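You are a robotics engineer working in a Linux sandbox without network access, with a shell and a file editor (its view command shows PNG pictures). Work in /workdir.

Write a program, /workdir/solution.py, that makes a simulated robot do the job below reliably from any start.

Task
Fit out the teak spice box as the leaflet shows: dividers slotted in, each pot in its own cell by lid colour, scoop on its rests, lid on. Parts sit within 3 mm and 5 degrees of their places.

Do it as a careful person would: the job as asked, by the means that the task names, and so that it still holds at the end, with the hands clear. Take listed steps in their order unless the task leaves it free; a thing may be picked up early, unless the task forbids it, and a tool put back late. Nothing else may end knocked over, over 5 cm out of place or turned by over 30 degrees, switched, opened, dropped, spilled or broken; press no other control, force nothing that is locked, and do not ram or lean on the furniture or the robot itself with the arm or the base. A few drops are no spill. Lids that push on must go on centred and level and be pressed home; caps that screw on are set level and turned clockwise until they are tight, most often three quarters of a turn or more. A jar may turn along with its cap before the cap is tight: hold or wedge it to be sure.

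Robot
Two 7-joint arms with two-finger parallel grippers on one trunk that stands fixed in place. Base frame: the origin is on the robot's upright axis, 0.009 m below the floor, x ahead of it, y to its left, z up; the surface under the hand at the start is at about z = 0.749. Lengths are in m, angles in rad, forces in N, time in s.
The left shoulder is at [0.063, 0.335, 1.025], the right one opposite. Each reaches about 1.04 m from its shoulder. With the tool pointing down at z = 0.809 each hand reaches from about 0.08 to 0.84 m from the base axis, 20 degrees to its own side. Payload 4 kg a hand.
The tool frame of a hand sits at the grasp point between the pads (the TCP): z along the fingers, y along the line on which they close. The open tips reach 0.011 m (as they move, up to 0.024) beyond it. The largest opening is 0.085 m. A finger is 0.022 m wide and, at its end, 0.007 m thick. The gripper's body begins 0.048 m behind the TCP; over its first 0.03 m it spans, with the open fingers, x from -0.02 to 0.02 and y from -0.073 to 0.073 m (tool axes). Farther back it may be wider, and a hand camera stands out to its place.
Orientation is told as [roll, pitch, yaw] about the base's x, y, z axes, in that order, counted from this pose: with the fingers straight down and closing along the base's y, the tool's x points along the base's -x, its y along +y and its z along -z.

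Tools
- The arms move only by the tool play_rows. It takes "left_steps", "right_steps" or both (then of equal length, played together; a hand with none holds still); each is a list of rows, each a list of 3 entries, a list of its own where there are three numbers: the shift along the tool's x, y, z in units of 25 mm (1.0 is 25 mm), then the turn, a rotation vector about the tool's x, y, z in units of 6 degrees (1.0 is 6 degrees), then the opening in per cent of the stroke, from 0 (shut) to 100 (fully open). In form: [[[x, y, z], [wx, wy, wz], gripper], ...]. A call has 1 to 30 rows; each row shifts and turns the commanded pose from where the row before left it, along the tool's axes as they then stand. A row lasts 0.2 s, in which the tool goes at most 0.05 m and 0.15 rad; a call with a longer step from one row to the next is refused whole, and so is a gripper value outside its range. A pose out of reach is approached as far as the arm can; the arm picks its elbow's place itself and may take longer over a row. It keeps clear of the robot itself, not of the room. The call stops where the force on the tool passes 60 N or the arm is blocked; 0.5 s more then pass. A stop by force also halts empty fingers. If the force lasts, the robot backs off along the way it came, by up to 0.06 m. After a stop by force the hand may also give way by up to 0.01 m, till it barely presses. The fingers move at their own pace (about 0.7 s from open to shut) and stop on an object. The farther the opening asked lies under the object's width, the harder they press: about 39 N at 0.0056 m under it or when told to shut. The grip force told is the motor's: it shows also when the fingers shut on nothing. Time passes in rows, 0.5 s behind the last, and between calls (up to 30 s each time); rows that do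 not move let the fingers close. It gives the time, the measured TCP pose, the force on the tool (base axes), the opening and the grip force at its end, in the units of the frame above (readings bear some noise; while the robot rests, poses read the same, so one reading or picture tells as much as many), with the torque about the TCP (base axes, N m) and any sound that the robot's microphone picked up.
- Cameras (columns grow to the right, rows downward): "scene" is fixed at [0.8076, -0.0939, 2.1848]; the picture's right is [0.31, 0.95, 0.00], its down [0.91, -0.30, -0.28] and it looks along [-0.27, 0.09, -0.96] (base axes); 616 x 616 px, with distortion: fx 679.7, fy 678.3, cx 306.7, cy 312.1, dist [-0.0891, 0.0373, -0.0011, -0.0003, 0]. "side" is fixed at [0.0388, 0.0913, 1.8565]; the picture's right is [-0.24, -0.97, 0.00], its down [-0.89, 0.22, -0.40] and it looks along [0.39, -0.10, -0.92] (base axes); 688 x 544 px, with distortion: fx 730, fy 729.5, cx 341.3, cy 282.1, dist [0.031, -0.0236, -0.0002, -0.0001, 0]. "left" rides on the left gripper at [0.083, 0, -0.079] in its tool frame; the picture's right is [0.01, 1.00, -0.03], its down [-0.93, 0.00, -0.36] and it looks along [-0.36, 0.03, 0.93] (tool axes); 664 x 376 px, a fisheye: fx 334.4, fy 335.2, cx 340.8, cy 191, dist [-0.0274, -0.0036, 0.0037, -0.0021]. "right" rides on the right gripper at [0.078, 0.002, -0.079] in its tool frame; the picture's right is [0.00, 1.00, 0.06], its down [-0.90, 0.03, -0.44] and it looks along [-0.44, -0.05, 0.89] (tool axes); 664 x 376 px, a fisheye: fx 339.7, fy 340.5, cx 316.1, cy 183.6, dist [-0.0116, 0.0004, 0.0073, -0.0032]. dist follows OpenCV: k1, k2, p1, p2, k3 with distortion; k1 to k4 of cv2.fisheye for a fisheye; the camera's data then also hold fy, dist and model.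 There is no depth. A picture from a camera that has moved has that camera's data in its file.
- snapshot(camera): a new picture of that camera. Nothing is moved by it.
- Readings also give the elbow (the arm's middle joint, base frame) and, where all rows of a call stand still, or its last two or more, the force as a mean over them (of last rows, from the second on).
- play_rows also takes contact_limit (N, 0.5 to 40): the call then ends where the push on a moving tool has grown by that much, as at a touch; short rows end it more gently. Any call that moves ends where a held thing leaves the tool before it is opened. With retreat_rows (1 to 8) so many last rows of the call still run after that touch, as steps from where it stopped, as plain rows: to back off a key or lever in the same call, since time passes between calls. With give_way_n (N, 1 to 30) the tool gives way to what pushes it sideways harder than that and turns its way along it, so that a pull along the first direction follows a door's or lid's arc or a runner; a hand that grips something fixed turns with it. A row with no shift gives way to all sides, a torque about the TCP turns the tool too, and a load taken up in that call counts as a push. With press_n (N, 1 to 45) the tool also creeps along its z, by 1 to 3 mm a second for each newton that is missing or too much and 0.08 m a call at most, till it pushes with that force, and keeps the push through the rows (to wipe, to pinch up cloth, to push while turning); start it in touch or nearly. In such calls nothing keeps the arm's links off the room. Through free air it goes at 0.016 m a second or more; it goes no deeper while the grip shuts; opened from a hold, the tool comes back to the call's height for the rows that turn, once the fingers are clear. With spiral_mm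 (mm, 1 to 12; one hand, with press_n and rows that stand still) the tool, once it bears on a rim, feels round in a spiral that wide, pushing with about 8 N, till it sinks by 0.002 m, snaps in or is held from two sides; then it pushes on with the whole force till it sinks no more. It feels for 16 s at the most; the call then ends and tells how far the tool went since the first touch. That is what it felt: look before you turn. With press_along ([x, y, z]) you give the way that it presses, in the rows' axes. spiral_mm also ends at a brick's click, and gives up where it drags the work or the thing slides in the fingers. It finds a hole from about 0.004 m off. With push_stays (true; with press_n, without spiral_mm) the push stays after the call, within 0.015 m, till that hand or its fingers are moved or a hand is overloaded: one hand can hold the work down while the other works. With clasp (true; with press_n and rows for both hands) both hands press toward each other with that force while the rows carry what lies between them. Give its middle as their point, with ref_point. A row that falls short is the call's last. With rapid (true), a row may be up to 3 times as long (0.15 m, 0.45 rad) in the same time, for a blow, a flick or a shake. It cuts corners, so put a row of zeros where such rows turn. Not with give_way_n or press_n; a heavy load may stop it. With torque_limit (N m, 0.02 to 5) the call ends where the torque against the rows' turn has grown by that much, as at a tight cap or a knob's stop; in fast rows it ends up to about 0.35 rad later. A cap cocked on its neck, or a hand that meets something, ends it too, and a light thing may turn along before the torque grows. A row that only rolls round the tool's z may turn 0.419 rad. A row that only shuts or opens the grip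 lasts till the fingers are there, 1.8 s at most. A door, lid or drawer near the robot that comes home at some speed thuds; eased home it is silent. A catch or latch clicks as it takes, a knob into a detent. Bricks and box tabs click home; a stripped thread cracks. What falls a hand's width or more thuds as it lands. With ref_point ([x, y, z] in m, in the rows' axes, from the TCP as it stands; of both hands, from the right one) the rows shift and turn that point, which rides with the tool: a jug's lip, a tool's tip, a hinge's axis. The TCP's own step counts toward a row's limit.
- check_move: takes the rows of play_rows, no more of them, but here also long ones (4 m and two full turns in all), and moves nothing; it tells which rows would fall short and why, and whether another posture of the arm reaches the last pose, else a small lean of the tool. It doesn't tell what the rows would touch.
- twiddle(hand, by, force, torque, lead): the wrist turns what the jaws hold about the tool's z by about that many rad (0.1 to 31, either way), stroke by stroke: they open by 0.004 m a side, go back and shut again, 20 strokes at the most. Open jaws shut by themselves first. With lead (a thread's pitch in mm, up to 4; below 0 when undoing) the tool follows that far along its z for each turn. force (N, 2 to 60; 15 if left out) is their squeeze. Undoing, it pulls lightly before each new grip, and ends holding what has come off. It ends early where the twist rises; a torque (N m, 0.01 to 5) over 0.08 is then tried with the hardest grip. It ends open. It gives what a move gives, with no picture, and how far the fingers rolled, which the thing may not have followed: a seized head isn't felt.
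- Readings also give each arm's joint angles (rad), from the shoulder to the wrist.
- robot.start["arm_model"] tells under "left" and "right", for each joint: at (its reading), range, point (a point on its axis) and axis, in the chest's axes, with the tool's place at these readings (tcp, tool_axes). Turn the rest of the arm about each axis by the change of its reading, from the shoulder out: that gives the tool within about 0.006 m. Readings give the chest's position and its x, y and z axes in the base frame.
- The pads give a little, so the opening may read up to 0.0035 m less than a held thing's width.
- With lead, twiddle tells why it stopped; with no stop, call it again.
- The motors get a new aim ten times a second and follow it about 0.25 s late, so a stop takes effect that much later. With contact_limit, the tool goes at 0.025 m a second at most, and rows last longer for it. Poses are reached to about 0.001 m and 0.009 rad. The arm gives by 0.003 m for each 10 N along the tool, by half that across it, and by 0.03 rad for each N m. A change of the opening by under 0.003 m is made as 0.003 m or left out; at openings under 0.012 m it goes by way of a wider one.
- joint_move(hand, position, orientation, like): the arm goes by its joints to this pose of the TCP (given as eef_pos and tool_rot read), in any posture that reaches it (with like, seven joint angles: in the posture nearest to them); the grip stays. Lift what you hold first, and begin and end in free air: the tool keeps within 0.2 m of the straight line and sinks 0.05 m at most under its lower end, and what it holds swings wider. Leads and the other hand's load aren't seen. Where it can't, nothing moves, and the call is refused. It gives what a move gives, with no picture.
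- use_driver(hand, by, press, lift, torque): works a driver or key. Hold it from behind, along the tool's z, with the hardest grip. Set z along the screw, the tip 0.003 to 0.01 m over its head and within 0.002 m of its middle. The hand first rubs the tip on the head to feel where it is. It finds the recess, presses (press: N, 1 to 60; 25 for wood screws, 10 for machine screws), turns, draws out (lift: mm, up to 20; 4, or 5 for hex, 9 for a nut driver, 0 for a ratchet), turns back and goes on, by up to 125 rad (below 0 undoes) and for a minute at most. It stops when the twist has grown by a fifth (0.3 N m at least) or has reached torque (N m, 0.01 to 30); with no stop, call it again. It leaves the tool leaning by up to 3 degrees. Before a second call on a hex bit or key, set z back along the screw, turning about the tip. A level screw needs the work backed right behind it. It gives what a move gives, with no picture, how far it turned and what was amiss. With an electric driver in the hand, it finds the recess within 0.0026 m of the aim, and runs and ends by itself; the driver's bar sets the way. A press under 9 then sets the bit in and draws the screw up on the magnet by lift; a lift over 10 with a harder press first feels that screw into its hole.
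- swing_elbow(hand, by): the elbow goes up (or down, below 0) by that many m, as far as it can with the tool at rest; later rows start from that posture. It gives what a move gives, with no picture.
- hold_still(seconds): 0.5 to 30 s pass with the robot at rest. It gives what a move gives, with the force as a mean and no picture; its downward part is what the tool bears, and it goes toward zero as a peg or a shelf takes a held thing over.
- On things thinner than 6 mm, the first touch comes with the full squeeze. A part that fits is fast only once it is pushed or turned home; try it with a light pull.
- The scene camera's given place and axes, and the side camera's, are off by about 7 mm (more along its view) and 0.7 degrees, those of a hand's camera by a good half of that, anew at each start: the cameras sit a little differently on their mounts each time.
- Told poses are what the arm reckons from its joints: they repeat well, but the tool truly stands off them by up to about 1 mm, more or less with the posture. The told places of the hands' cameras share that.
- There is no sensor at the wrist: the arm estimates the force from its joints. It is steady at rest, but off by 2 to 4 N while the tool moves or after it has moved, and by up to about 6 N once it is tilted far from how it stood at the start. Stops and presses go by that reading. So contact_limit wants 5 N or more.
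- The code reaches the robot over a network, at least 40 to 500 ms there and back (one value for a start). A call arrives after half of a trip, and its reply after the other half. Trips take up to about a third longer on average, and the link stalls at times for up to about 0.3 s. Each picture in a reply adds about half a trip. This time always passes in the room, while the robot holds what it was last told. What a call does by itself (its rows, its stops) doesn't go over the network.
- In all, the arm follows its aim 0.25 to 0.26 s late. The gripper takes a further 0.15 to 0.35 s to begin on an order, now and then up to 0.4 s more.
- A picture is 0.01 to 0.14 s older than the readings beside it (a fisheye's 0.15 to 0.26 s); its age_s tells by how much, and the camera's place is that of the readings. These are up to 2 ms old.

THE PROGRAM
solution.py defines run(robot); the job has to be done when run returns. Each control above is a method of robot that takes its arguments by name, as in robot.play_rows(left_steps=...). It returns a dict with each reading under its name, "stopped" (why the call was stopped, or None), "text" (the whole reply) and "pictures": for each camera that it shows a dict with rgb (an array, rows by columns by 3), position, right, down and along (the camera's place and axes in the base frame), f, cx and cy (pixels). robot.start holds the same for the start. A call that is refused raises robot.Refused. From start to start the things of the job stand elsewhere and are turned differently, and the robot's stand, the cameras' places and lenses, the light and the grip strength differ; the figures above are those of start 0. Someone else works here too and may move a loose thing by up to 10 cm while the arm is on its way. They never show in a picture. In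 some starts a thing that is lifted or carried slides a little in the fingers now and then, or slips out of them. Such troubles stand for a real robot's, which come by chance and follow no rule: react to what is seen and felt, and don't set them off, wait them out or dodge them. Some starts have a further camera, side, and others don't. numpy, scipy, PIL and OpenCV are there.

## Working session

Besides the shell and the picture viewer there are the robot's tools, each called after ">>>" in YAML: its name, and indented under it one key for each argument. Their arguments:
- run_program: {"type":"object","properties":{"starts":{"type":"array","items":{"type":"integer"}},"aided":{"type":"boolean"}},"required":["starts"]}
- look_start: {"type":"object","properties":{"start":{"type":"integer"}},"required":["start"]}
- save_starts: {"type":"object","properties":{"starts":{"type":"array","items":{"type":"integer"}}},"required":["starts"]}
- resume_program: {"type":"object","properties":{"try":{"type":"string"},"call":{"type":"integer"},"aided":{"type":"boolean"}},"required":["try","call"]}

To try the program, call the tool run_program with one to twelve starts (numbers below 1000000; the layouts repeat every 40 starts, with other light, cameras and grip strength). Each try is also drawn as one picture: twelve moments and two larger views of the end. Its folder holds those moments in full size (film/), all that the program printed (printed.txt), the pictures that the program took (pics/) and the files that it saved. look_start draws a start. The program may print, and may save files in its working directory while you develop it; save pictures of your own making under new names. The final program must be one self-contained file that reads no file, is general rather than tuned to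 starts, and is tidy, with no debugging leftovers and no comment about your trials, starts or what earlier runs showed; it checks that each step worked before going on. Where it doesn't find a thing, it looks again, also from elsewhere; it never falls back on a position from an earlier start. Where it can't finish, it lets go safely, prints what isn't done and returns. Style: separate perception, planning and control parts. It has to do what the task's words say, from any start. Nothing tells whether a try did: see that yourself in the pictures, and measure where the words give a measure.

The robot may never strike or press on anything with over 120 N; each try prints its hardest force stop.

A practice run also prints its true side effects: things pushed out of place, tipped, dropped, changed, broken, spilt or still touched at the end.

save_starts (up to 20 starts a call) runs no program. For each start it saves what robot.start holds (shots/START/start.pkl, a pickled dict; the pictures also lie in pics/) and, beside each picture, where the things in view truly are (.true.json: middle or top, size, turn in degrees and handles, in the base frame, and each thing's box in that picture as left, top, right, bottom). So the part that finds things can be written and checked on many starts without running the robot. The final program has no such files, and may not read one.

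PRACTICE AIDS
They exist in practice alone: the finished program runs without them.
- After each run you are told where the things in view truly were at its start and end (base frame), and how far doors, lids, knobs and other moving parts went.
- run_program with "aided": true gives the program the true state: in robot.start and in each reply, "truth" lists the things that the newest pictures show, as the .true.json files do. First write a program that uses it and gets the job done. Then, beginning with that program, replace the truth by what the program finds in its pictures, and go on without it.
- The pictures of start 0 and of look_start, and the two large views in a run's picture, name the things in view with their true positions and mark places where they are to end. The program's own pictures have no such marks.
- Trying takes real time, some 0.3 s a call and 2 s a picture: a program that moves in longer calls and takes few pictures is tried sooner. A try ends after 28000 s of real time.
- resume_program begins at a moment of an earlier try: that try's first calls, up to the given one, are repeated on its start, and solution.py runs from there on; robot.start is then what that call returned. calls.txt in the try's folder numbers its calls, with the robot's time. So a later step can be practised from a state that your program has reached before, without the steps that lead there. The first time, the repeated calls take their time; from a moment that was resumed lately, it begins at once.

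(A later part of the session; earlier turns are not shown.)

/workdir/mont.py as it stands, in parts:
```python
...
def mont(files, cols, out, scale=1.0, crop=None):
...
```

View /workdir/v/a.png

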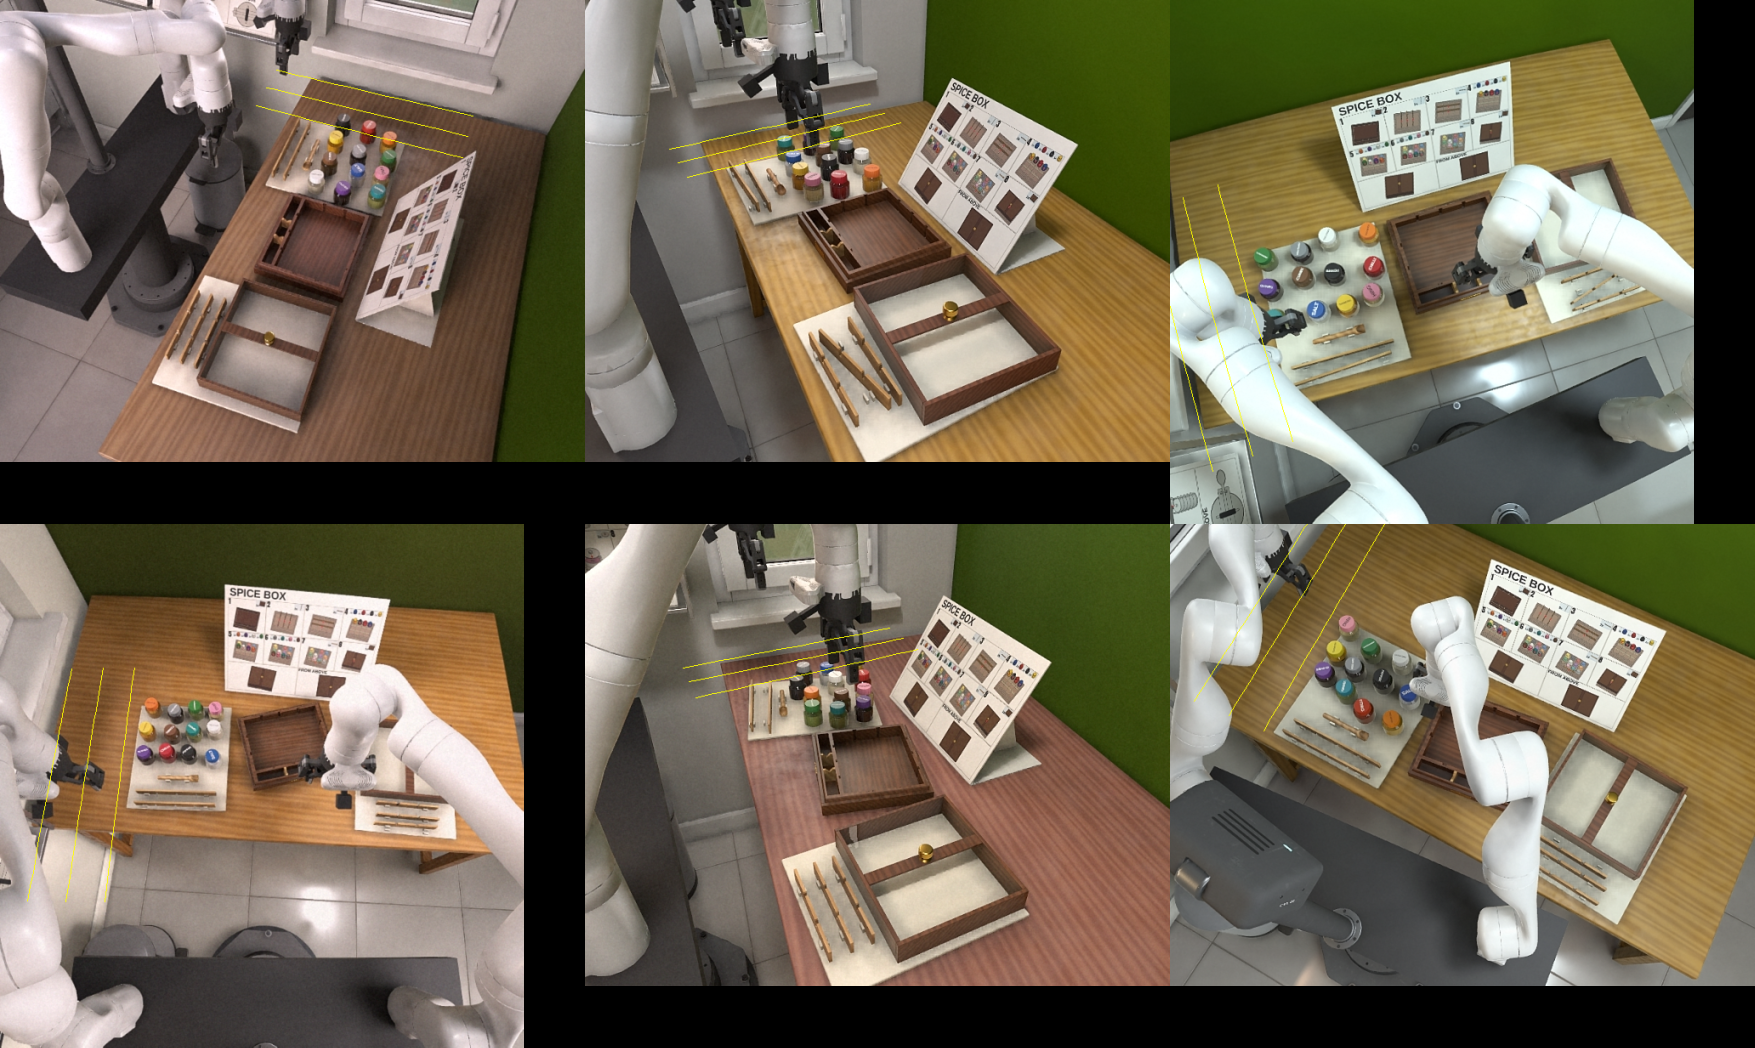

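```bash
cd /workdir && ls -la && ls runs src && cat src/a_geometry.py src/b_shapes.py
```

```text
total 120
drwxr-xr-x  8 agent agent  4096 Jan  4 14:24 .
drwxr-xr-x 22 root  root   4096 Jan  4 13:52 ..
-rw-r--r--  1 agent agent  1927 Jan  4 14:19 ba.py
-rw-r--r--  1 agent agent  3975 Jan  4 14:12 base.py
-rw-r--r--  1 agent agent   293 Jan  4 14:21 cal0.pkl
-rw-r--r--  1 agent agent   576 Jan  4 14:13 dev.py
-rw-r--r--  1 agent agent  1530 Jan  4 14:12 ex1.py
-rw-r--r--  1 agent agent  2675 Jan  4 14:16 ex2.py
-rw-r--r--  1 agent agent  1897 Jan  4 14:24 ex3.py
-rw-r--r--  1 agent agent  1220 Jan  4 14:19 geo.py
-rw-r--r--  1 agent agent   282 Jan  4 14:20 leaf0.pkl
-rw-r--r--  1 agent agent  1750 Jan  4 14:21 m1.py
-rw-r--r--  1 agent agent  3396 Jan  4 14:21 m2.py
-rw-r--r--  1 agent agent  3071 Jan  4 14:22 m3.py
-rw-r--r--  1 agent agent  4387 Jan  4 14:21 meas.py
-rw-r--r--  1 agent agent   703 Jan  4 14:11 mont.py
drwxr-xr-x  2 agent agent  4096 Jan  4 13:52 pics
drwxr-xr-x  8 agent agent  4096 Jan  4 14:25 runs
drwxr-xr-x 46 agent agent  4096 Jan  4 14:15 shots
-rw-r--r--  1 agent agent 24773 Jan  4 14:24 solution.py
drwxr-xr-x  2 agent agent  4096 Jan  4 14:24 src
drwxr-xr-x  3 agent agent  4096 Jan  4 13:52 start0
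drwxr-xr-x  2 agent agent  4096 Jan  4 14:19 v
runs:
003_start0
005_start0
006_start1
006_start2
006_start26
006_start29

src:
a_geometry.py
b_shapes.py
c_view.py
f_reach.py
h_hand.py
import itertools
import math
from dataclasses import dataclass, field

import cv2
import numpy as np
from scipy.ndimage import gaussian_filter1d
from scipy.optimize import linear_sum_assignment
from scipy.spatial.transform import Rotation

MM = 0.001
DEG = math.pi / 180
EX, EY, EZ = np.eye(3)


# ======================================================================================
# Geometry: poses are 4 x 4 matrices
# ======================================================================================

def pose(position=(0, 0, 0), axes=np.eye(3)):
    out = np.eye(4)
    out[:3, :3], out[:3, 3] = axes, position
    return out


def rotation(vector):
    return cv2.Rodrigues(np.array(vector, float))[0]


def rotation_vector(matrix):
    return Rotation.from_matrix(matrix[:3, :3]).as_rotvec()


def turned(vector):
    return pose(axes=rotation(vector))


def inverse(frame):
    return np.linalg.inv(frame)


def carry(frame, points):
    return np.asarray(points, float) @ frame[:3, :3].T + frame[:3, 3]


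def nudged(frame, change):
    """The frame shifted by change[:3] and turned about its origin by change[3:6], in outer axes."""
    return pose(frame[:3, 3] + change[:3], rotation(change[3:6]) @ frame[:3, :3])


def difference(frame, origin):
    """The change that nudges origin to frame."""
    return np.r_[frame[:3, 3] - origin[:3, 3], rotation_vector(frame[:3, :3] @ origin[:3, :3].T)]


def separation(first, second):
    change = difference(first, second)
    return length(change[:3]), length(change[3:])


def raised(frame, height):
    return pose(height * EZ) @ frame


def at_height(frame, height):
    return raised(frame, height - frame[2, 3])


def length(vectors):
    return np.linalg.norm(vectors, axis=-1)


def unit(vectors):
    return vectors / (length(vectors)[..., None] + 1e-12)


def heading(vector):
    return math.atan2(vector[1], vector[0])


def lean(frame):
    return math.acos(np.clip(frame[2, 2], -1, 1))


class Solids:
    """Boxes and cylinders (round about their own z), each given as (pose, half sizes, round)."""

    def __init__(self, items=()):
        self.items = list(items)
        self.frames = np.array([item[0] for item in self.items]).reshape(-1, 4, 4)
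        self.half = np.array([item[1] for item in self.items]).reshape(-1, 1, 3)
        self.round = np.array([item[2] for item in self.items], bool).reshape(-1, 1)

    def __add__(self, other):
        return Solids(self.items + other.items)

    def placed(self, frame, scale=1.0):
        return Solids((frame @ pose(own[:3, 3] * scale, own[:3, :3]), half * scale, is_round)
                      for own, half, is_round in self.items)

    def _local(self, points):
        return (np.reshape(points, (1, -1, 3)) - self.frames[:, None, :3, 3]) @ self.frames[:, :3, :3]

    def distance(self, points):
        """From each point to the nearest solid; below zero inside one."""
        local = self._local(points)
        excess = np.abs(local) - self.half
        excess[..., 0] = np.where(self.round, length(local[..., :2]) - self.half[..., 0], excess[..., 0])
        excess[..., 1] = np.where(self.round, -1.0, excess[..., 1])
        return (length(np.maximum(excess, 0)) + np.minimum(excess.max(-1), 0)).min(0, initial=1.0)

    def hide(self, eye, points, margin):
        """Which points the solids, grown by the margin, hide from the eye."""
        start, half = self._local(eye), self.half + margin
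        way = self._local(points) - start + 1e-12
        enter = (-np.sign(way) * half - start) / way
        leave = (np.sign(way) * half - start) / way
        square = (way[..., :2] ** 2).sum(-1)
        middle = -(way * start)[..., :2].sum(-1) / square
        spread = middle ** 2 - ((start[..., :2] ** 2).sum(-1) - half[..., 0] ** 2) / square
        spread = np.where(self.round, np.sqrt(np.maximum(spread, 0)), np.inf)
        enter = np.maximum(np.maximum(enter.max(-1), middle - spread), 0)
        leave = np.minimum(np.minimum(leave.min(-1), middle + spread), 1)
        return (enter < leave).any(0)


# ======================================================================================
# Shapes of the parts (mm at scale 1; x away from the robot, y to its left, z up)
# ======================================================================================

PITCH = 62.0                    # from cell to cell
GRID_X = 16.45                  # middle of the cells
FLOOR, LEDGE, RIM = 10.9, 32.1, 43.0
TROUGH_X, SCOOP_AXIS_Z = -96.4, 44.7
POT_HEIGHT, POT_RADIUS, CAP_FOOT, CAP_RADIUS = 63.0, 26.2, 43.5, 19.5
DIVIDER_HEIGHT, DIVIDER_HALF = 30.0, 2.65
HANDLE_RADIUS, BOWL_RADIUS = 6.3, 11.0
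LID_HEIGHT, KNOB_TOP, KNOB_RADIUS = 48.0, 73.5, 12.0
MAT = 7.8 * MM                  # thickness of the mats on which the parts wait
SIGNS = (1, -1)
ALONG_Y = turned(-90 * DEG * EX)


@dataclass(eq=False)
class Shape:
    kind: str
    solids: Solids
    edges: np.ndarray           # rows of (middle, half extent) of short pieces of edge
    barrels: list = field(default_factory=list)     # (pose, radius, from, to, pieces) of round sides
    half_length: float = 0.0

    def edges_from(self, eye):
        """The edges, with the outlines that the round sides show to this eye."""
        found = [self.edges]
        for frame, radius, low, high, pieces in self.barrels:
            local = carry(inverse(frame), eye) / MM
            spread = math.acos(min(1.0, radius / (length(local[:2]) + 1e-9)))
            for sign in SIGNS if spread > 0.5 else ():
                foot = rotation((heading(local) + sign * spread) * EZ)[:, 0] * radius
                found.append(line(carry(frame, foot + low * EZ), carry(frame, foot + high * EZ), pieces))
        return np.vstack(found)


def block(xs, ys, zs):
    low, high = np.array([xs, ys, zs], float).T * MM
    return pose((low + high) / 2), np.abs(high - low) / 2, False


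def drum(radius, low, high, frame=np.eye(4)):
    return frame @ pose((low + high) / 2 * MM * EZ), np.array([radius, radius, (high - low) / 2]) * MM, True


def line(start, end, pieces):
    start, span = np.multiply(start, MM), np.subtract(end, start) * MM
    shares = (np.arange(pieces)[:, None] + 0.5) / pieces
    return np.c_[start + span * shares, np.tile(0.35 * span / pieces, (pieces, 1))]


def ring(radius, height, pieces):
    angles = np.arange(pieces) * 2 * math.pi / pieces
    spokes = np.c_[np.cos(angles), np.sin(angles), 0 * angles] * radius
    return np.c_[spokes + height * EZ, np.cross(EZ, spokes) * 0.09] * MM


def rectangle(half_x, half_y, height, pieces):
    corners = [(half_x, half_y), (-half_x, half_y), (-half_x, -half_y), (half_x, -half_y)]
    return np.vstack([line((*corners[i - 1], height), (*corners[i], height), pieces) for i in range(4)])


def box_shape():
    side, back, wall, trough, front, groove = 121.35, 106.8, -73.9, -82.6, -110.2, 3.25
    solids = [block((-125.3, 125.3), (-140, 140), (0, FLOOR)), block((trough, wall), (-side, side), (0, RIM))]
    edges = [rectangle(125.3, 139.9, LEDGE, 8), rectangle(125.3, 139.9, 2.9, 8), rectangle(117.3, 131.9, LEDGE, 6)]
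    for sign, inner in zip(SIGNS, (back, front)):
        solids += [block((inner, sign * 116), (-130.5, 130.5), (0, RIM)),
                   block((-116, 116), (sign * side, sign * 130.5), (0, RIM)),
                   block((inner, sign * 125.3), (-140, 140), (0, LEDGE)),
                   block((-125.3, 125.3), (sign * side, sign * 140), (0, LEDGE)),
                   block((front, trough), (sign * 26.7, sign * 33.3), (0, 40))]
        edges += [line((x, sign * 40, RIM), (x, sign * 118, RIM), 4) for x in (front, trough)]
        edges += [line((front, sign * side, RIM), (trough, sign * side, RIM), 2)]
        for z in (RIM, FLOOR):
            edges += [line((x - 25, sign * side, z), (x + 25, sign * side, z), 3)
                      for x in GRID_X + PITCH * np.arange(-1, 2)]
            edges += [line((x, y - 25, z), (x, y + 25, z), 3)
                      for x in (back, wall) for y in sign * PITCH * np.array([0.5, 1.5])]
        lips = [(x, y + sign * groove) for x in (back, wall) for y in (-PITCH, 0, PITCH)]
        lips += [(GRID_X + x + sign * groove, y) for x in (-PITCH / 2, PITCH / 2) for y in (-side, side)]
        edges += [line((*lip, FLOOR + 4), (*lip, RIM - 5), 2) for lip in lips]
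        edges += [line((x - 2.5, sign * y, 45.2), (x + 2.5, sign * y, 45.2), 1)
                  for x in (front + 3, trough - 3) for y in (26.7, 33.3)]
    return Shape("box", Solids(solids), np.vstack(edges))


def divider_shape(kind, half, notches, notched_edge):
    face, edges = DIVIDER_HALF, []
    for z in (0, DIVIDER_HEIGHT):
        cuts = sorted([-half, half] + [y + 4.5 * sign for y in notches for sign in SIGNS if z == notched_edge])
        edges += [line((x, start, z), (x, end, z), round((end - start) / 14))
                  for x in (-face, face) for start, end in zip(cuts[::2], cuts[1::2])]
        edges += [line((-face, y, z), (face, y, z), 2 if abs(y) == half else 1) for y in cuts]
    for x, sign in itertools.product((-face, face), SIGNS):
        edges.append(line((x, sign * half, 3), (x, sign * half, DIVIDER_HEIGHT), 2))
        edges += [line((x, y + sign * 3.2, 15), (x, y + sign * 3.2, 3 + 0.8 * notched_edge), 1) for y in notches]
    solids = Solids([block((-face, face), (-half, half), (0, DIVIDER_HEIGHT))])
    return Shape(kind, solids, np.vstack(edges), half_length=half)


def pot_shape():
    edges = [ring(CAP_RADIUS, POT_HEIGHT, 32), ring(CAP_RADIUS, CAP_FOOT, 24), ring(25.2, 2.5, 24)]
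    solids = Solids([drum(CAP_RADIUS, 38, POT_HEIGHT), drum(25.3, 2.5, 36)])
    barrels = [(pose(), CAP_RADIUS, CAP_FOOT, POT_HEIGHT, 2), (pose(), 25.8, 4, 34, 3)]
    return Shape("pot", solids, np.vstack(edges), barrels)


def scoop_shape():
    edges = [line((-3.5, 65.3, 1), (3.5, 65.3, 1), 2), line((-4, -65.3, -9.5), (4, -65.3, -9.5), 1)]
    edges += [line((sign * 7, -39.5, 0), (sign * 10.3, -44, 0), 1) for sign in SIGNS]
    solids = Solids([drum(HANDLE_RADIUS, -45, 62, ALONG_Y), drum(BOWL_RADIUS, -58, -46, ALONG_Y)])
    barrels = [(ALONG_Y, HANDLE_RADIUS, -36, 60, 9), (ALONG_Y, BOWL_RADIUS, -63, -46, 3)]
    return Shape("scoop", solids, np.vstack(edges), barrels, half_length=65.5)


def lid_shape():
    edges = [rectangle(x, y, z, 11) for x, y in ((126.0, 141.0), (118.95, 133.8)) for z in (0, LID_HEIGHT)]
    solids = [block((-119, 119), (-12.7, 12.7), (45, 47.8)), drum(KNOB_RADIUS, 52, KNOB_TOP)]
    for sign in SIGNS:
        edges.append(line((-118, sign * 12.7, 47.8), (118, sign * 12.7, 47.8), 14))
        solids += [block((sign * 118.95, sign * 126), (-141, 141), (0, LID_HEIGHT)),
                   block((-126, 126), (sign * 133.8, sign * 141), (0, LID_HEIGHT))]
    return Shape("lid", Solids(solids), np.vstack(edges))


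BOX, POT, SCOOP, LID = box_shape(), pot_shape(), scoop_shape(), lid_shape()
SHORT = divider_shape("short divider", 93.6, (-PITCH / 2, PITCH / 2), DIVIDER_HEIGHT)
LONG = divider_shape("long divider", 124.6, (-PITCH, 0, PITCH), 0)


@dataclass(eq=False)
class Thing:
    shape: Shape
    frame: np.ndarray
    scale: float
    name: str = ""

    def solids(self):
        return self.shape.solids.placed(self.frame, self.scale)

    def points(self, local_mm):
        return carry(self.frame, np.multiply(local_mm, MM * self.scale))


def solids_of(things):
    return Solids(item for thing in things for item in thing.solids().items)


STROKE = 0.085
FINGERS_DOWN = np.diag([-1.0, 1.0, -1.0])


def tip_reach(opening):
    """How far the finger tips stand beyond the TCP; they swing on links."""
    return math.sqrt(0.0575 ** 2 - (opening / 2 - 0.0057) ** 2) - 0.033


def gripper_solids(opening):
    """Fingers, body and wrist in the tool frame."""
    inner, tip = opening / 2 / MM, tip_reach(opening) / MM
    solids = [block((-20, 20), (-73, 73), (-78, -48)), drum(45, -330, -78)]
    for sign in SIGNS:
        solids += [block((-11, 11), (sign * inner, sign * (inner + 7)), (tip - 38, tip)),
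                   block((-9, 9), (sign * inner, sign * (inner + 12.5)), (tip - 38, tip - 10)),
                   block((-17, 17), (sign * inner, sign * (inner + 32)), (-48, tip - 38))]
    return Solids(solids)
```

```bash
cd /workdir && cat src/c_view.py src/f_reach.py src/h_hand.py ex3.py dev.py mont.py
```

```text
# ======================================================================================
# Perception: pictures
# ======================================================================================

def camera_frame(picture):
    left, _, right = np.linalg.svd(np.array([picture["right"], picture["down"], picture["along"]], float).T)
    return pose(picture["position"], left @ right)


class View:
    """A picture with its camera's pose and lens, and the parts of the robot that stand in its way."""

    def __init__(self, picture, camera, blockers, correction):
        self.camera, self.blockers = camera, blockers
        self.rgb = np.asarray(picture["rgb"], np.float32)
        self.frame = camera_frame(picture) @ correction
        self.focal = np.array([picture["f"], picture.get("fy", picture["f"])])
        self.centre = np.array([picture["cx"], picture["cy"]])
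        self.fisheye = picture.get("model") == "fisheye"
        self.distortion = np.array(picture.get("dist", np.zeros(5)))

    @property
    def eye(self):
        return self.frame[:3, 3]

    def lens(self, local):
        """Pixels of points given in the camera's own axes."""
        x, y, z = np.moveaxis(local, -1, 0)
        k = self.distortion
        if self.fisheye:
            radius = np.hypot(x, y) + 1e-12
            angle = np.arctan2(radius, z)
            gain = angle * np.polyval([k[3], k[2], k[1], k[0], 1], np.minimum(angle ** 2, 1.7)) / radius
            across, down = x * gain, y * gain
        else:
            x, y = x / np.maximum(z, 1e-3), y / np.maximum(z, 1e-3)
            square = np.minimum(x * x + y * y, 1.0)
            gain = np.polyval([k[4], k[1], k[0], 1], square)
            across = x * gain + 2 * k[2] * x * y + k[3] * (square + 2 * x * x)
            down = y * gain + k[2] * (square + 2 * y * y) + 2 * k[3] * x * y
        return np.stack([across, down], -1) * self.focal + self.centre

    def pixels(self, points):
        return self.lens(carry(inverse(self.frame), points))

    def holds(self, pixels, border=5):
        inside = ((pixels > border) & (pixels < np.array(self.rgb.shape[1::-1]) - 1 - border)).all(-1)
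        return inside & (length((pixels - self.centre) / self.focal) < 0.97)

    def sees(self, points, others=Solids()):
        return self.holds(self.pixels(points)) & ~(self.blockers + others).hide(self.eye, points, 0.5 * MM)

    def colours(self, pixels, interpolation=cv2.INTER_LINEAR):
        grid = np.atleast_3d(pixels.reshape(len(pixels), -1, 2)).astype(np.float32)
        found = cv2.remap(self.rgb, grid, None, interpolation, borderMode=cv2.BORDER_REPLICATE)
        return found.reshape(pixels.shape[:-1] + (3,))

    def flattened(self, points):
        """The picture laid on a grid of points, and where on the grid it tells something."""
        pixels = self.pixels(points)
        coarse = points[::6, ::6]
        hidden = self.blockers.hide(self.eye, coarse, 3 * MM).reshape(coarse.shape[:2])
        hidden = hidden.repeat(6, 0).repeat(6, 1)[:points.shape[0], :points.shape[1]]
        return self.colours(pixels), self.holds(pixels) & ~hidden


# ======================================================================================
# Planning: reach and paths
# ======================================================================================

def pointing_down(yaw, pitch=0.0):
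    return rotation(yaw * EZ) @ rotation(pitch * EY) @ FINGERS_DOWN


class Reach:
    """Where one arm works at ease, judged by the place of its wrist with the elbow up."""

    def __init__(self, start, side):
        model = start["arm_model"][side]
        joints = np.array(model["point"])
        self.shoulder = joints[1] + start["chest position"]
        self.upper, self.fore = length(joints[3] - joints[1]), length(joints[5] - joints[3])
        self.hand = length(joints[5] - model["tcp"])
        bend = model["range"][3][1]
        self.nearest = length([self.upper + self.fore * math.cos(bend), self.fore * math.sin(bend)]) + 0.012
        self.farthest = self.upper + self.fore - 0.012

    def wrist(self, frame):
        """The wrist as seen from the shoulder."""
        return frame[:3, 3] - self.hand * frame[:3, 2] - self.shoulder

    def bearing(self, point):
        return heading(point - self.shoulder)

    def margin(self, frame):
        span = length(self.wrist(frame))
        return min(span - self.nearest, self.farthest - span)

    def strain(self, frame):
        """0 at ease, about 1 close to a joint's end, infinite out of reach."""
        margin = self.margin(frame)
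        if margin < 0:
            return math.inf
        wrist = self.wrist(frame)
        span = length(wrist)
        along = (span ** 2 + self.upper ** 2 - self.fore ** 2) / (2 * span)
        upward = unit(np.cross(np.cross(wrist, EZ), wrist))
        forearm = unit(wrist - along * unit(wrist) - math.sqrt(self.upper ** 2 - along ** 2) * upward)
        bend = math.acos(np.clip(forearm @ frame[:3, 2], -1, 1))
        roll = abs(self.split(frame)[1] - heading(wrist) + math.pi)
        return max(0.0, 1 - margin / 0.04) ** 2 + max(0.0, bend - 1.65) ** 2 * 10 + max(0.0, roll - 2.2) ** 2 * 2.5

    def split(self, frame):
        """The tool's lean as a rotation vector, and its yaw, counted within the wrist's range."""
        axis = np.cross(-EZ, frame[:3, 2])
        slant = unit(axis) * math.atan2(length(axis), -frame[2, 2])
        yaw = heading(-rotation(-slant) @ frame[:3, 0])
        return slant, (yaw - heading(self.wrist(frame))) % (-2 * math.pi) + heading(self.wrist(frame))

    def drawn_in(self, frame):
        """The frame, shifted level toward or away from the shoulder until the wrist gets there."""
        wrist = self.wrist(frame)
        span = np.clip(length(wrist), self.nearest - 0.005, self.farthest + 0.005)
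        level = wrist * [1, 1, 0]
        return pose(unit(level) * math.sqrt(max(span ** 2 - wrist[2] ** 2, 1e-4)) - level) @ frame

    def path(self, start, goal, step):
        """Frames from start to goal, at most a step apart, that set off and arrive softly."""
        first, last = (np.r_[frame[:3, 3], self.split(frame)[0], self.split(frame)[1]] for frame in (start, goal))
        change = last - first
        if separation(start, goal)[1] < 0.6:
            change[6] = math.remainder(change[6], 2 * math.pi)
        even = max(length(change[:3]) / step, (length(change[3:6]) + abs(change[6])) / 0.13, 1.0)
        count = math.ceil(even) + (4 if even > 2 else 2)
        speeds = np.minimum(np.minimum(np.arange(1, count + 1), np.arange(count, 0, -1)), 3)
        states = first + np.outer(np.cumsum(speeds) / speeds.sum(), change)
        frames = [pose(state[:3], rotation(state[3:6]) @ pointing_down(state[6])) for state in states]
        return [self.drawn_in(frame) for frame in frames[:-1]] + [goal]

    def looking(self, mount, target, distance, yaw, pitch):
        """A tool frame whose camera looks at the target, swung about the target as far as the reach demands."""
        axes = pointing_down(yaw, pitch)
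        sight = mount[:3, :3] @ unit(np.array([0, -0.05, 1]))
        offset = -axes @ (mount[:3, 3] + distance * sight)
        hinge = unit(np.cross(EZ, target - self.shoulder))
        swings = [rotation(angle * DEG * hinge) for angle in sorted(range(-45, 46, 3), key=abs)]
        frames = [pose(target + swing @ offset, swing @ axes) for swing in swings]
        return next((frame for frame in frames if self.margin(frame) > 0.025 and self.strain(frame) < 1.5),
                    self.drawn_in(frames[0]))


# ======================================================================================
# Control: one hand
# ======================================================================================

class Hand:
    """Moves one arm by tool frames, and keeps its readings and its camera's calibration."""

    def __init__(self, robot, side, readings):
        self.robot, self.side, self.readings = robot, side, readings
        self.reach = Reach(robot.start, side)
        self.mount = inverse(self.frame) @ camera_frame(robot.start["pictures"][side])
        self.correction = pose()
        self.opening = min(self.width, STROKE)

    @property
    def frame(self):
        axes = Rotation.from_euler("xyz", self.readings[self.side + "_tool_rot"]).as_matrix()
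        return pose(self.readings[self.side + "_eef_pos"], axes @ FINGERS_DOWN)

    @property
    def width(self):
        return self.readings[self.side + "_width"]

    @property
    def force(self):
        return np.array(self.readings[self.side + "_force"])

    def solids(self):
        return gripper_solids(self.width).placed(self.frame)

    def play(self, frames, **options):
        """Goes through the frames, a row each. Returns why the robot stopped early, or None."""
        rows, before = [], self.frame
        for frame in frames:
            step = inverse(before) @ frame
            shift, turn = step[:3, 3], rotation_vector(step)
            parts = max(1, math.ceil(length(shift) / 0.049), math.ceil(length(turn) / 0.148))
            rows += [[(rotation(-turn * part / parts) @ shift / parts / 0.025).tolist(),
                      (turn / parts / (6 * DEG)).tolist(), 100 * self.opening / STROKE] for part in range(parts)]
            before = frame
        for first in range(0, len(rows), 30):
            reply = self.robot.play_rows(**{self.side + "_steps": rows[first:first + 30]}, **options)
            self.readings.update(reply)
            if reply["stopped"]:
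                return reply["stopped"]
        return None

    def move(self, *goals, step=0.045, rest=0, **options):
        frames = [self.frame]
        for goal in goals:
            frames += self.reach.path(frames[-1], goal, step)
        return self.play(frames[1:] + frames[-1:] * rest, **options)

    def grip(self, opening):
        self.opening = float(np.clip(opening, 0, STROKE))
        self.play([self.frame] * 2)

    def unwind(self, goal):
        """Goes by the joints to a frame in free air, with the elbow up and the wrist in mid range."""
        sign = 1 if self.side == "right" else -1
        bearing = heading(self.reach.wrist(goal))
        like = [sign * bearing, 0.4, 0.0, 1.4, 0.0, 1.3, sign * (self.reach.split(goal)[1] - bearing + math.pi)]
        angles = Rotation.from_matrix(goal[:3, :3] @ FINGERS_DOWN).as_euler("xyz")
        try:
            self.readings.update(self.robot.joint_move(
                hand=self.side, position=goal[:3, 3].tolist(), orientation=angles.tolist(), like=like))
        except self.robot.Refused:
            pass
        self.move(goal, rest=1)
import pickle
def run(robot):
    readings = dict(robot.start)
    H = {s: Hand(robot, s, readings) for s in ("left", "right")}
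    log = []
    def shot(h, tag, goal=None):
        cam = h if isinstance(h, str) else h.side
        r = robot.snapshot(camera=cam)
        log.append((tag, cam, {k: v for k, v in readings.items() if k not in ("pictures", "text")}, r["pictures"][cam], r.get("truth")))
        if goal is not None:
            e = separation(h.frame, goal)
            if e[0] > 0.002 or max(abs(np.array(readings[cam + "_joint angles"]))[[2, 4]]) > 1.2: print(tag, cam, np.round(e, 3), readings[cam + "_joint angles"])
    def look(h, tag, target, dist, yaw, pitch, rel=False):
        target = np.array(target)
        g = h.reach.looking(h.mount, target, dist, yaw * DEG + (h.reach.bearing(target) if rel else 0), pitch * DEG)
        s = h.move(g, rest=2)
        if s: print(tag, s)
        shot(h, tag, g)
    park = {s: H[s].reach.looking(H[s].mount, np.array([0.52, y, 0.78]), 0.45, yaw * DEG, 0) for s, y, yaw in (("left", 0.12, -90), ("right", -0.12, -270))}
    for s in ("right", "left"):
        H[s].unwind(park[s])
    for s in ("right", "left"): shot(H[s], "over", park[s])
    shot("scene", "over")
    b = [t for t in log[-1][4] if "box" in t["name"]][0]
    B = np.array(b["centre"])
    for s, g in (("right", -1), ("left", 1)):
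        h = H[s]
        seq = [(-50, -15), (-100, 25), (-170, 5), (-230, 25), (-290, -15)]
        for yaw, pitch in seq[::g]:
            look(h, "cal", B, 0.30, yaw, pitch, True)
        if s == "right":
            look(h, "leaf", B + [0.26, 0, 0.10], 0.36, -20, -25)
        M = B + [-0.06, g * 0.32, 0.01]
        for yaw, pitch, dx in [(-255, 15, -0.05), (-180, 15, 0.06), (-100, 15, -0.03)][::g]:
            look(h, "mat", M + [dx, 0, 0], 0.36, yaw, pitch)
        h.move(park[s])
    pickle.dump(log, open("log.pkl", "wb"))
import json,glob,pickle,math
import numpy as np, cv2
from mont import mont
def truth(s):
    th={}
    for f in sorted(glob.glob(f'/workdir/shots/{s}/pics/*.true.json')):
        for t in json.load(open(f))['things']:
            th[(t['name'],tuple(t['centre']))]=t
    return list(th.values())
def start(s): return pickle.load(open(f'/workdir/shots/{s}/start.pkl','rb'))
def tbox(s):
    return [t for t in truth(s) if 'box' in t['name']][0]
def loadpic(f):
    f=f.rsplit('.',1)[0]
    p=json.load(open(f+'.json')); p['rgb']=cv2.imread(f+'.png')[...,::-1].copy(); return p
import cv2, numpy as np, sys
def mont(files, cols, out, scale=1.0, crop=None):
    ims=[]
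    for f in files:
        im=cv2.imread(f) if isinstance(f,str) else f
        if crop: im=im[crop[1]:crop[3],crop[0]:crop[2]]
        im=cv2.resize(im,None,fx=scale,fy=scale,interpolation=cv2.INTER_AREA if scale<1 else cv2.INTER_CUBIC)
        if isinstance(f,str): cv2.putText(im,f[-28:],(3,12),0,0.4,(0,255,255),1)
        ims.append(im)
    h=max(i.shape[0] for i in ims); w=max(i.shape[1] for i in ims)
    rows=(len(ims)+cols-1)//cols
    M=np.zeros((rows*h,cols*w,3),np.uint8)
    for k,i in enumerate(ims):
        M[k//cols*h:k//cols*h+i.shape[0],k%cols*w:k%cols*w+i.shape[1]]=i
    cv2.imwrite(out,M)
```

View /workdir/start0/pics/000_scene.png

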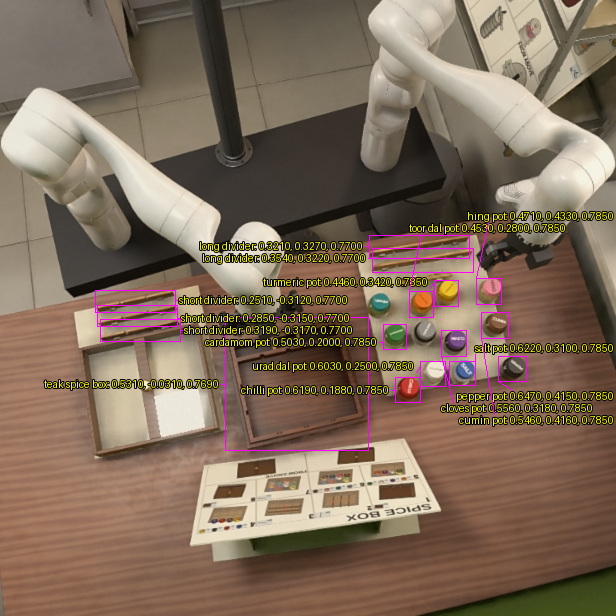

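```bash
cd /workdir && cat meas.py && ls runs/006_start2 runs/006_start2/pics && python -c "
from mont import mont
import glob
f=sorted(glob.glob('runs/006_start2/pics/*.png'))
print(f)
f=[x for x in f if 'scene' not in x and 'side' not in x]
mont(f[2:14],3,'v/a.png',0.8)
"
```

```text
exec(open('src/a_geometry.py').read())
from geo import V,W,log,ax,mont
from scipy.optimize import least_squares
def block(x,y,z):
    lo,hi=np.array([x,y,z],float).T*MM
    return (pose((lo+hi)/2),np.abs(hi-lo)/2,False)
def drum(r,z0,z1,axes=np.eye(3)):
    return (pose(axes[:,2]*(z0+z1)/2*MM,axes),np.array([r,r,abs(z1-z0)/2])*MM,True)
def line(a,b,n):
    a,b=np.array(a,float)*MM,np.array(b,float)*MM
    t=((np.arange(n)+.5)/n)[:,None]
    return np.c_[a+(b-a)*t,np.tile((b-a)/n*0.35,(n,1))]
def ring(r,z,n=24):
    a=np.arange(n)*2*np.pi/n
    return np.c_[r*np.cos(a),r*np.sin(a),0*a+z,-r*np.sin(a)*2/n,r*np.cos(a)*2/n,0*a]*MM
def fingers(i):
    s=log[i][2]; d=log[i][1]; r=s[d+'_tool_rot']; T=pose(s[d+'_eef_pos'],Rotation.from_euler('xyz',r).as_matrix()@np.diag([-1,1,-1.]))
    return Solids([block((-12,12),(g*42,g*56),(-30,11)) for g in(1,-1)]+[block((-20,20),(g*25,g*75),(-70,-26)) for g in(1,-1)]).placed(T)
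def find(v,P,T,reach):
    c=v.project(P); t=v.project(P+T)-c; n=unit(t)[:,::-1]*[1,-1]
    off=np.arange(-reach-2,reach+2.01,0.5)
    g=(c[:,None,None]+n[:,None,None]*off[None,:,None,None]+t[:,None,None]*np.linspace(-1,1,7)[None,None,:,None]).astype(np.float32)
    im=cv2.remap(v.rgb.astype(np.float32),g.reshape(len(c),-1,2),None,cv2.INTER_CUBIC).reshape(len(c),len(off),7,3).mean(2)
    d=gaussian_filter1d(im,1.2,axis=1,order=1)*2; m=length(d)
    pk=(m[:,1:-1]>=m[:,:-2])&(m[:,1:-1]>m[:,2:])
    sc=pk*np.sqrt(m[:,1:-1])*np.exp(-0.5*(off[1:-1]/reach*1.5)**2); k=sc.argmax(1)+1; i=np.arange(len(c))
    a,b,e=m[i,k-1],m[i,k],m[i,k+1]; o=off[k]+0.25*(a-e)/np.minimum(a-2*b+e,-1e-6)
    return c+n*np.clip(o,-20,20)[:,None],n,np.clip((b-3)/10,0,1),np.sign(d[i,k].sum(1))
def measure(model,par,idx,frame0,free,reaches=(6,4,2,1.5),cal=False,k=0.907,pv=(0.4*MM,0.06*DEG)):
    names=list(par); x=np.r_[[par[n] for n in names],np.zeros(6+6+1+6*len(idx))]; n0=len(names)
    sig=np.r_[[5 if n in free else 1e-4 for n in names],[.01]*3,1e-6,1e-6,.05,np.array([3*MM]*3+[.4*DEG]*3)*(1 if cal else 1e-4),0.3,([pv[0]]*3+[pv[1]]*3)*len(idx)]; x0=x.copy()
    import copy
    def view(x,j):
        v=copy.copy(V[idx[j]]); c=x[n0+6:n0+12]+x[n0+13+6*j:n0+19+6*j]; v.pos=v.pos+v.axes@c[:3]; v.axes=v.axes@rotation(c[3:]); return v
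    for reach in reaches:
        F=nudged(frame0,x[n0:n0+6]); obs=[]
        for j,i in enumerate(idx):
            v=view(x,j); eye=carry(inverse(F),v.pos)/k; E,S=model(eye,**dict(zip(names,x))); P=carry(F,E[:,:3]*k); T=E[:,3:]@F[:3,:3].T*k; px=v.project(P)
            ok=~S.placed(F,k).hide(v.pos,P,-0.3*MM)&~fingers(i).hide(v.pos,P,2*MM)&(px>10).all(1)&(px<[654,366]).all(1)
            t=unit(v.project(P+T)-px); d=px[:,None]-px[None]; al=abs((d*t[:,None]).sum(2)); ac=abs(d[...,0]*t[:,None,1]-d[...,1]*t[:,None,0])
            d3=length(np.cross(P[:,None]-P[None],unit(T)[:,None]))
            ok&=~((abs(t@t.T)>0.95)&(al<12)&(ac<4)&(d3>1.5*MM)&ok[None]).any(1)
            obs.append((ok,eye,*find(v,P[ok],T[ok],reach)))
        def res(y,split=False):
            x=x0+y*sig; F=nudged(frame0,x[n0:n0+6]); out=[]; E=None
            for j,(ok,eye,c,n,w,sg) in enumerate(obs):
                if E is None or getattr(model,'round',0): E,_=model(eye,**dict(zip(names,x)))
                out.append((((view(x,j).project(carry(F,E[ok,:3]*k))-c)*n).sum(1)+sg*x[n0+12])*w/0.4)
            if split: return out
            r=np.concatenate(out); c=max(1,reach/2); return np.r_[np.sign(r)*c*np.sqrt(np.log1p((r/c)**2)),y]
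        r=least_squares(res,(x-x0)/sig,max_nfev=8); x=x0+r.x*sig
    print({n:round(float(a),2) for n,a in zip(names,x) if n in free}); F=nudged(frame0,x[n0:n0+6])
    print('pose',F[:3,3].round(4),round(heading(F[:3,0])/DEG,2),'cal',(x[n0+6:n0+9]/MM).round(2),(x[n0+9:n0+12]/DEG).round(3),'bias',x[n0+12].round(2),'med px',[round(float(np.median(abs(o))*.4),2) for o in res(r.x,True)])
    ims=[]
    for j,(ok,eye,c,n,w,sg) in enumerate(obs):
        if cal: q=x[n0+13+6*j:n0+19+6*j]; print('  ',(V[idx[j]].axes@q[:3]/MM).round(2),(V[idx[j]].axes@q[3:]/DEG).round(3))
        E,_=model(eye,**dict(zip(names,x))); v=view(x,j); im=cv2.resize(v.rgb[...,::-1],None,fx=2,fy=2,interpolation=cv2.INTER_CUBIC)
        for e in E[ok]:
            a,b=[((v.project(carry(F,(e[:3]+g*e[3:])*k))*2+.5)*16).astype(int) for g in(.6,-.6)]; cv2.line(im,a,b,(0,255,0),1,cv2.LINE_AA,4)
        ims.append(im)
    return ims,x[n0+6:n0+12]
runs/006_start2:
calls.txt
film
film.png
log.pkl
pics
printed.txt
solution.py

runs/006_start2/pics:
000_left.json
000_left.png
000_right.json
000_right.png
000_scene.json
000_scene.png
000_side.json
000_side.png
007_right.json
007_right.png
008_left.json
008_left.png
009_scene.json
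009_scene.png
011_right.json
011_right.png
014_right.json
014_right.png
016_right.json
016_right.png
019_right.json
019_right.png
022_right.json
022_right.png
025_right.json
025_right.png
028_right.json
028_right.png
031_right.json
031_right.png
034_right.json
034_right.png
038_left.json
038_left.png
041_left.json
041_left.png
044_left.json
044_left.png
047_left.json
047_left.png
050_left.json
050_left.png
053_left.json
053_left.png
056_left.json
056_left.png
059_left.json
059_left.png
['runs/006_start2/pics/000_left.png', 'runs/006_start2/pics/000_right.png', 'runs/006_start2/pics/000_scene.png', 'runs/006_start2/pics/000_side.png', 'runs/006_start2/pics/007_right.png', 'runs/006_start2/pics/008_left.png', 'runs/006_start2/pics/009_scene.png', 'runs/006_start2/pics/011_right.png', 'runs/006_start2/pics/014_right.png', 'runs/006_start2/pics/016_right.png', 'runs/006_start2/pics/019_right.png', 'runs/006_start2/pics/022_right.png', 'runs/006_start2/pics/025_right.png', 'runs/006_start2/pics/028_right.png', 'runs/006_start2/pics/031_right.png', 'runs/006_start2/pics/034_right.png', 'runs/006_start2/pics/038_left.png', 'runs/006_start2/pics/041_left.png', 'runs/006_start2/pics/044_left.png', 'runs/006_start2/pics/047_left.png', 'runs/006_start2/pics/050_left.png', 'runs/006_start2/pics/053_left.png', 'runs/006_start2/pics/056_left.png', 'runs/006_start2/pics/059_left.png']
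```

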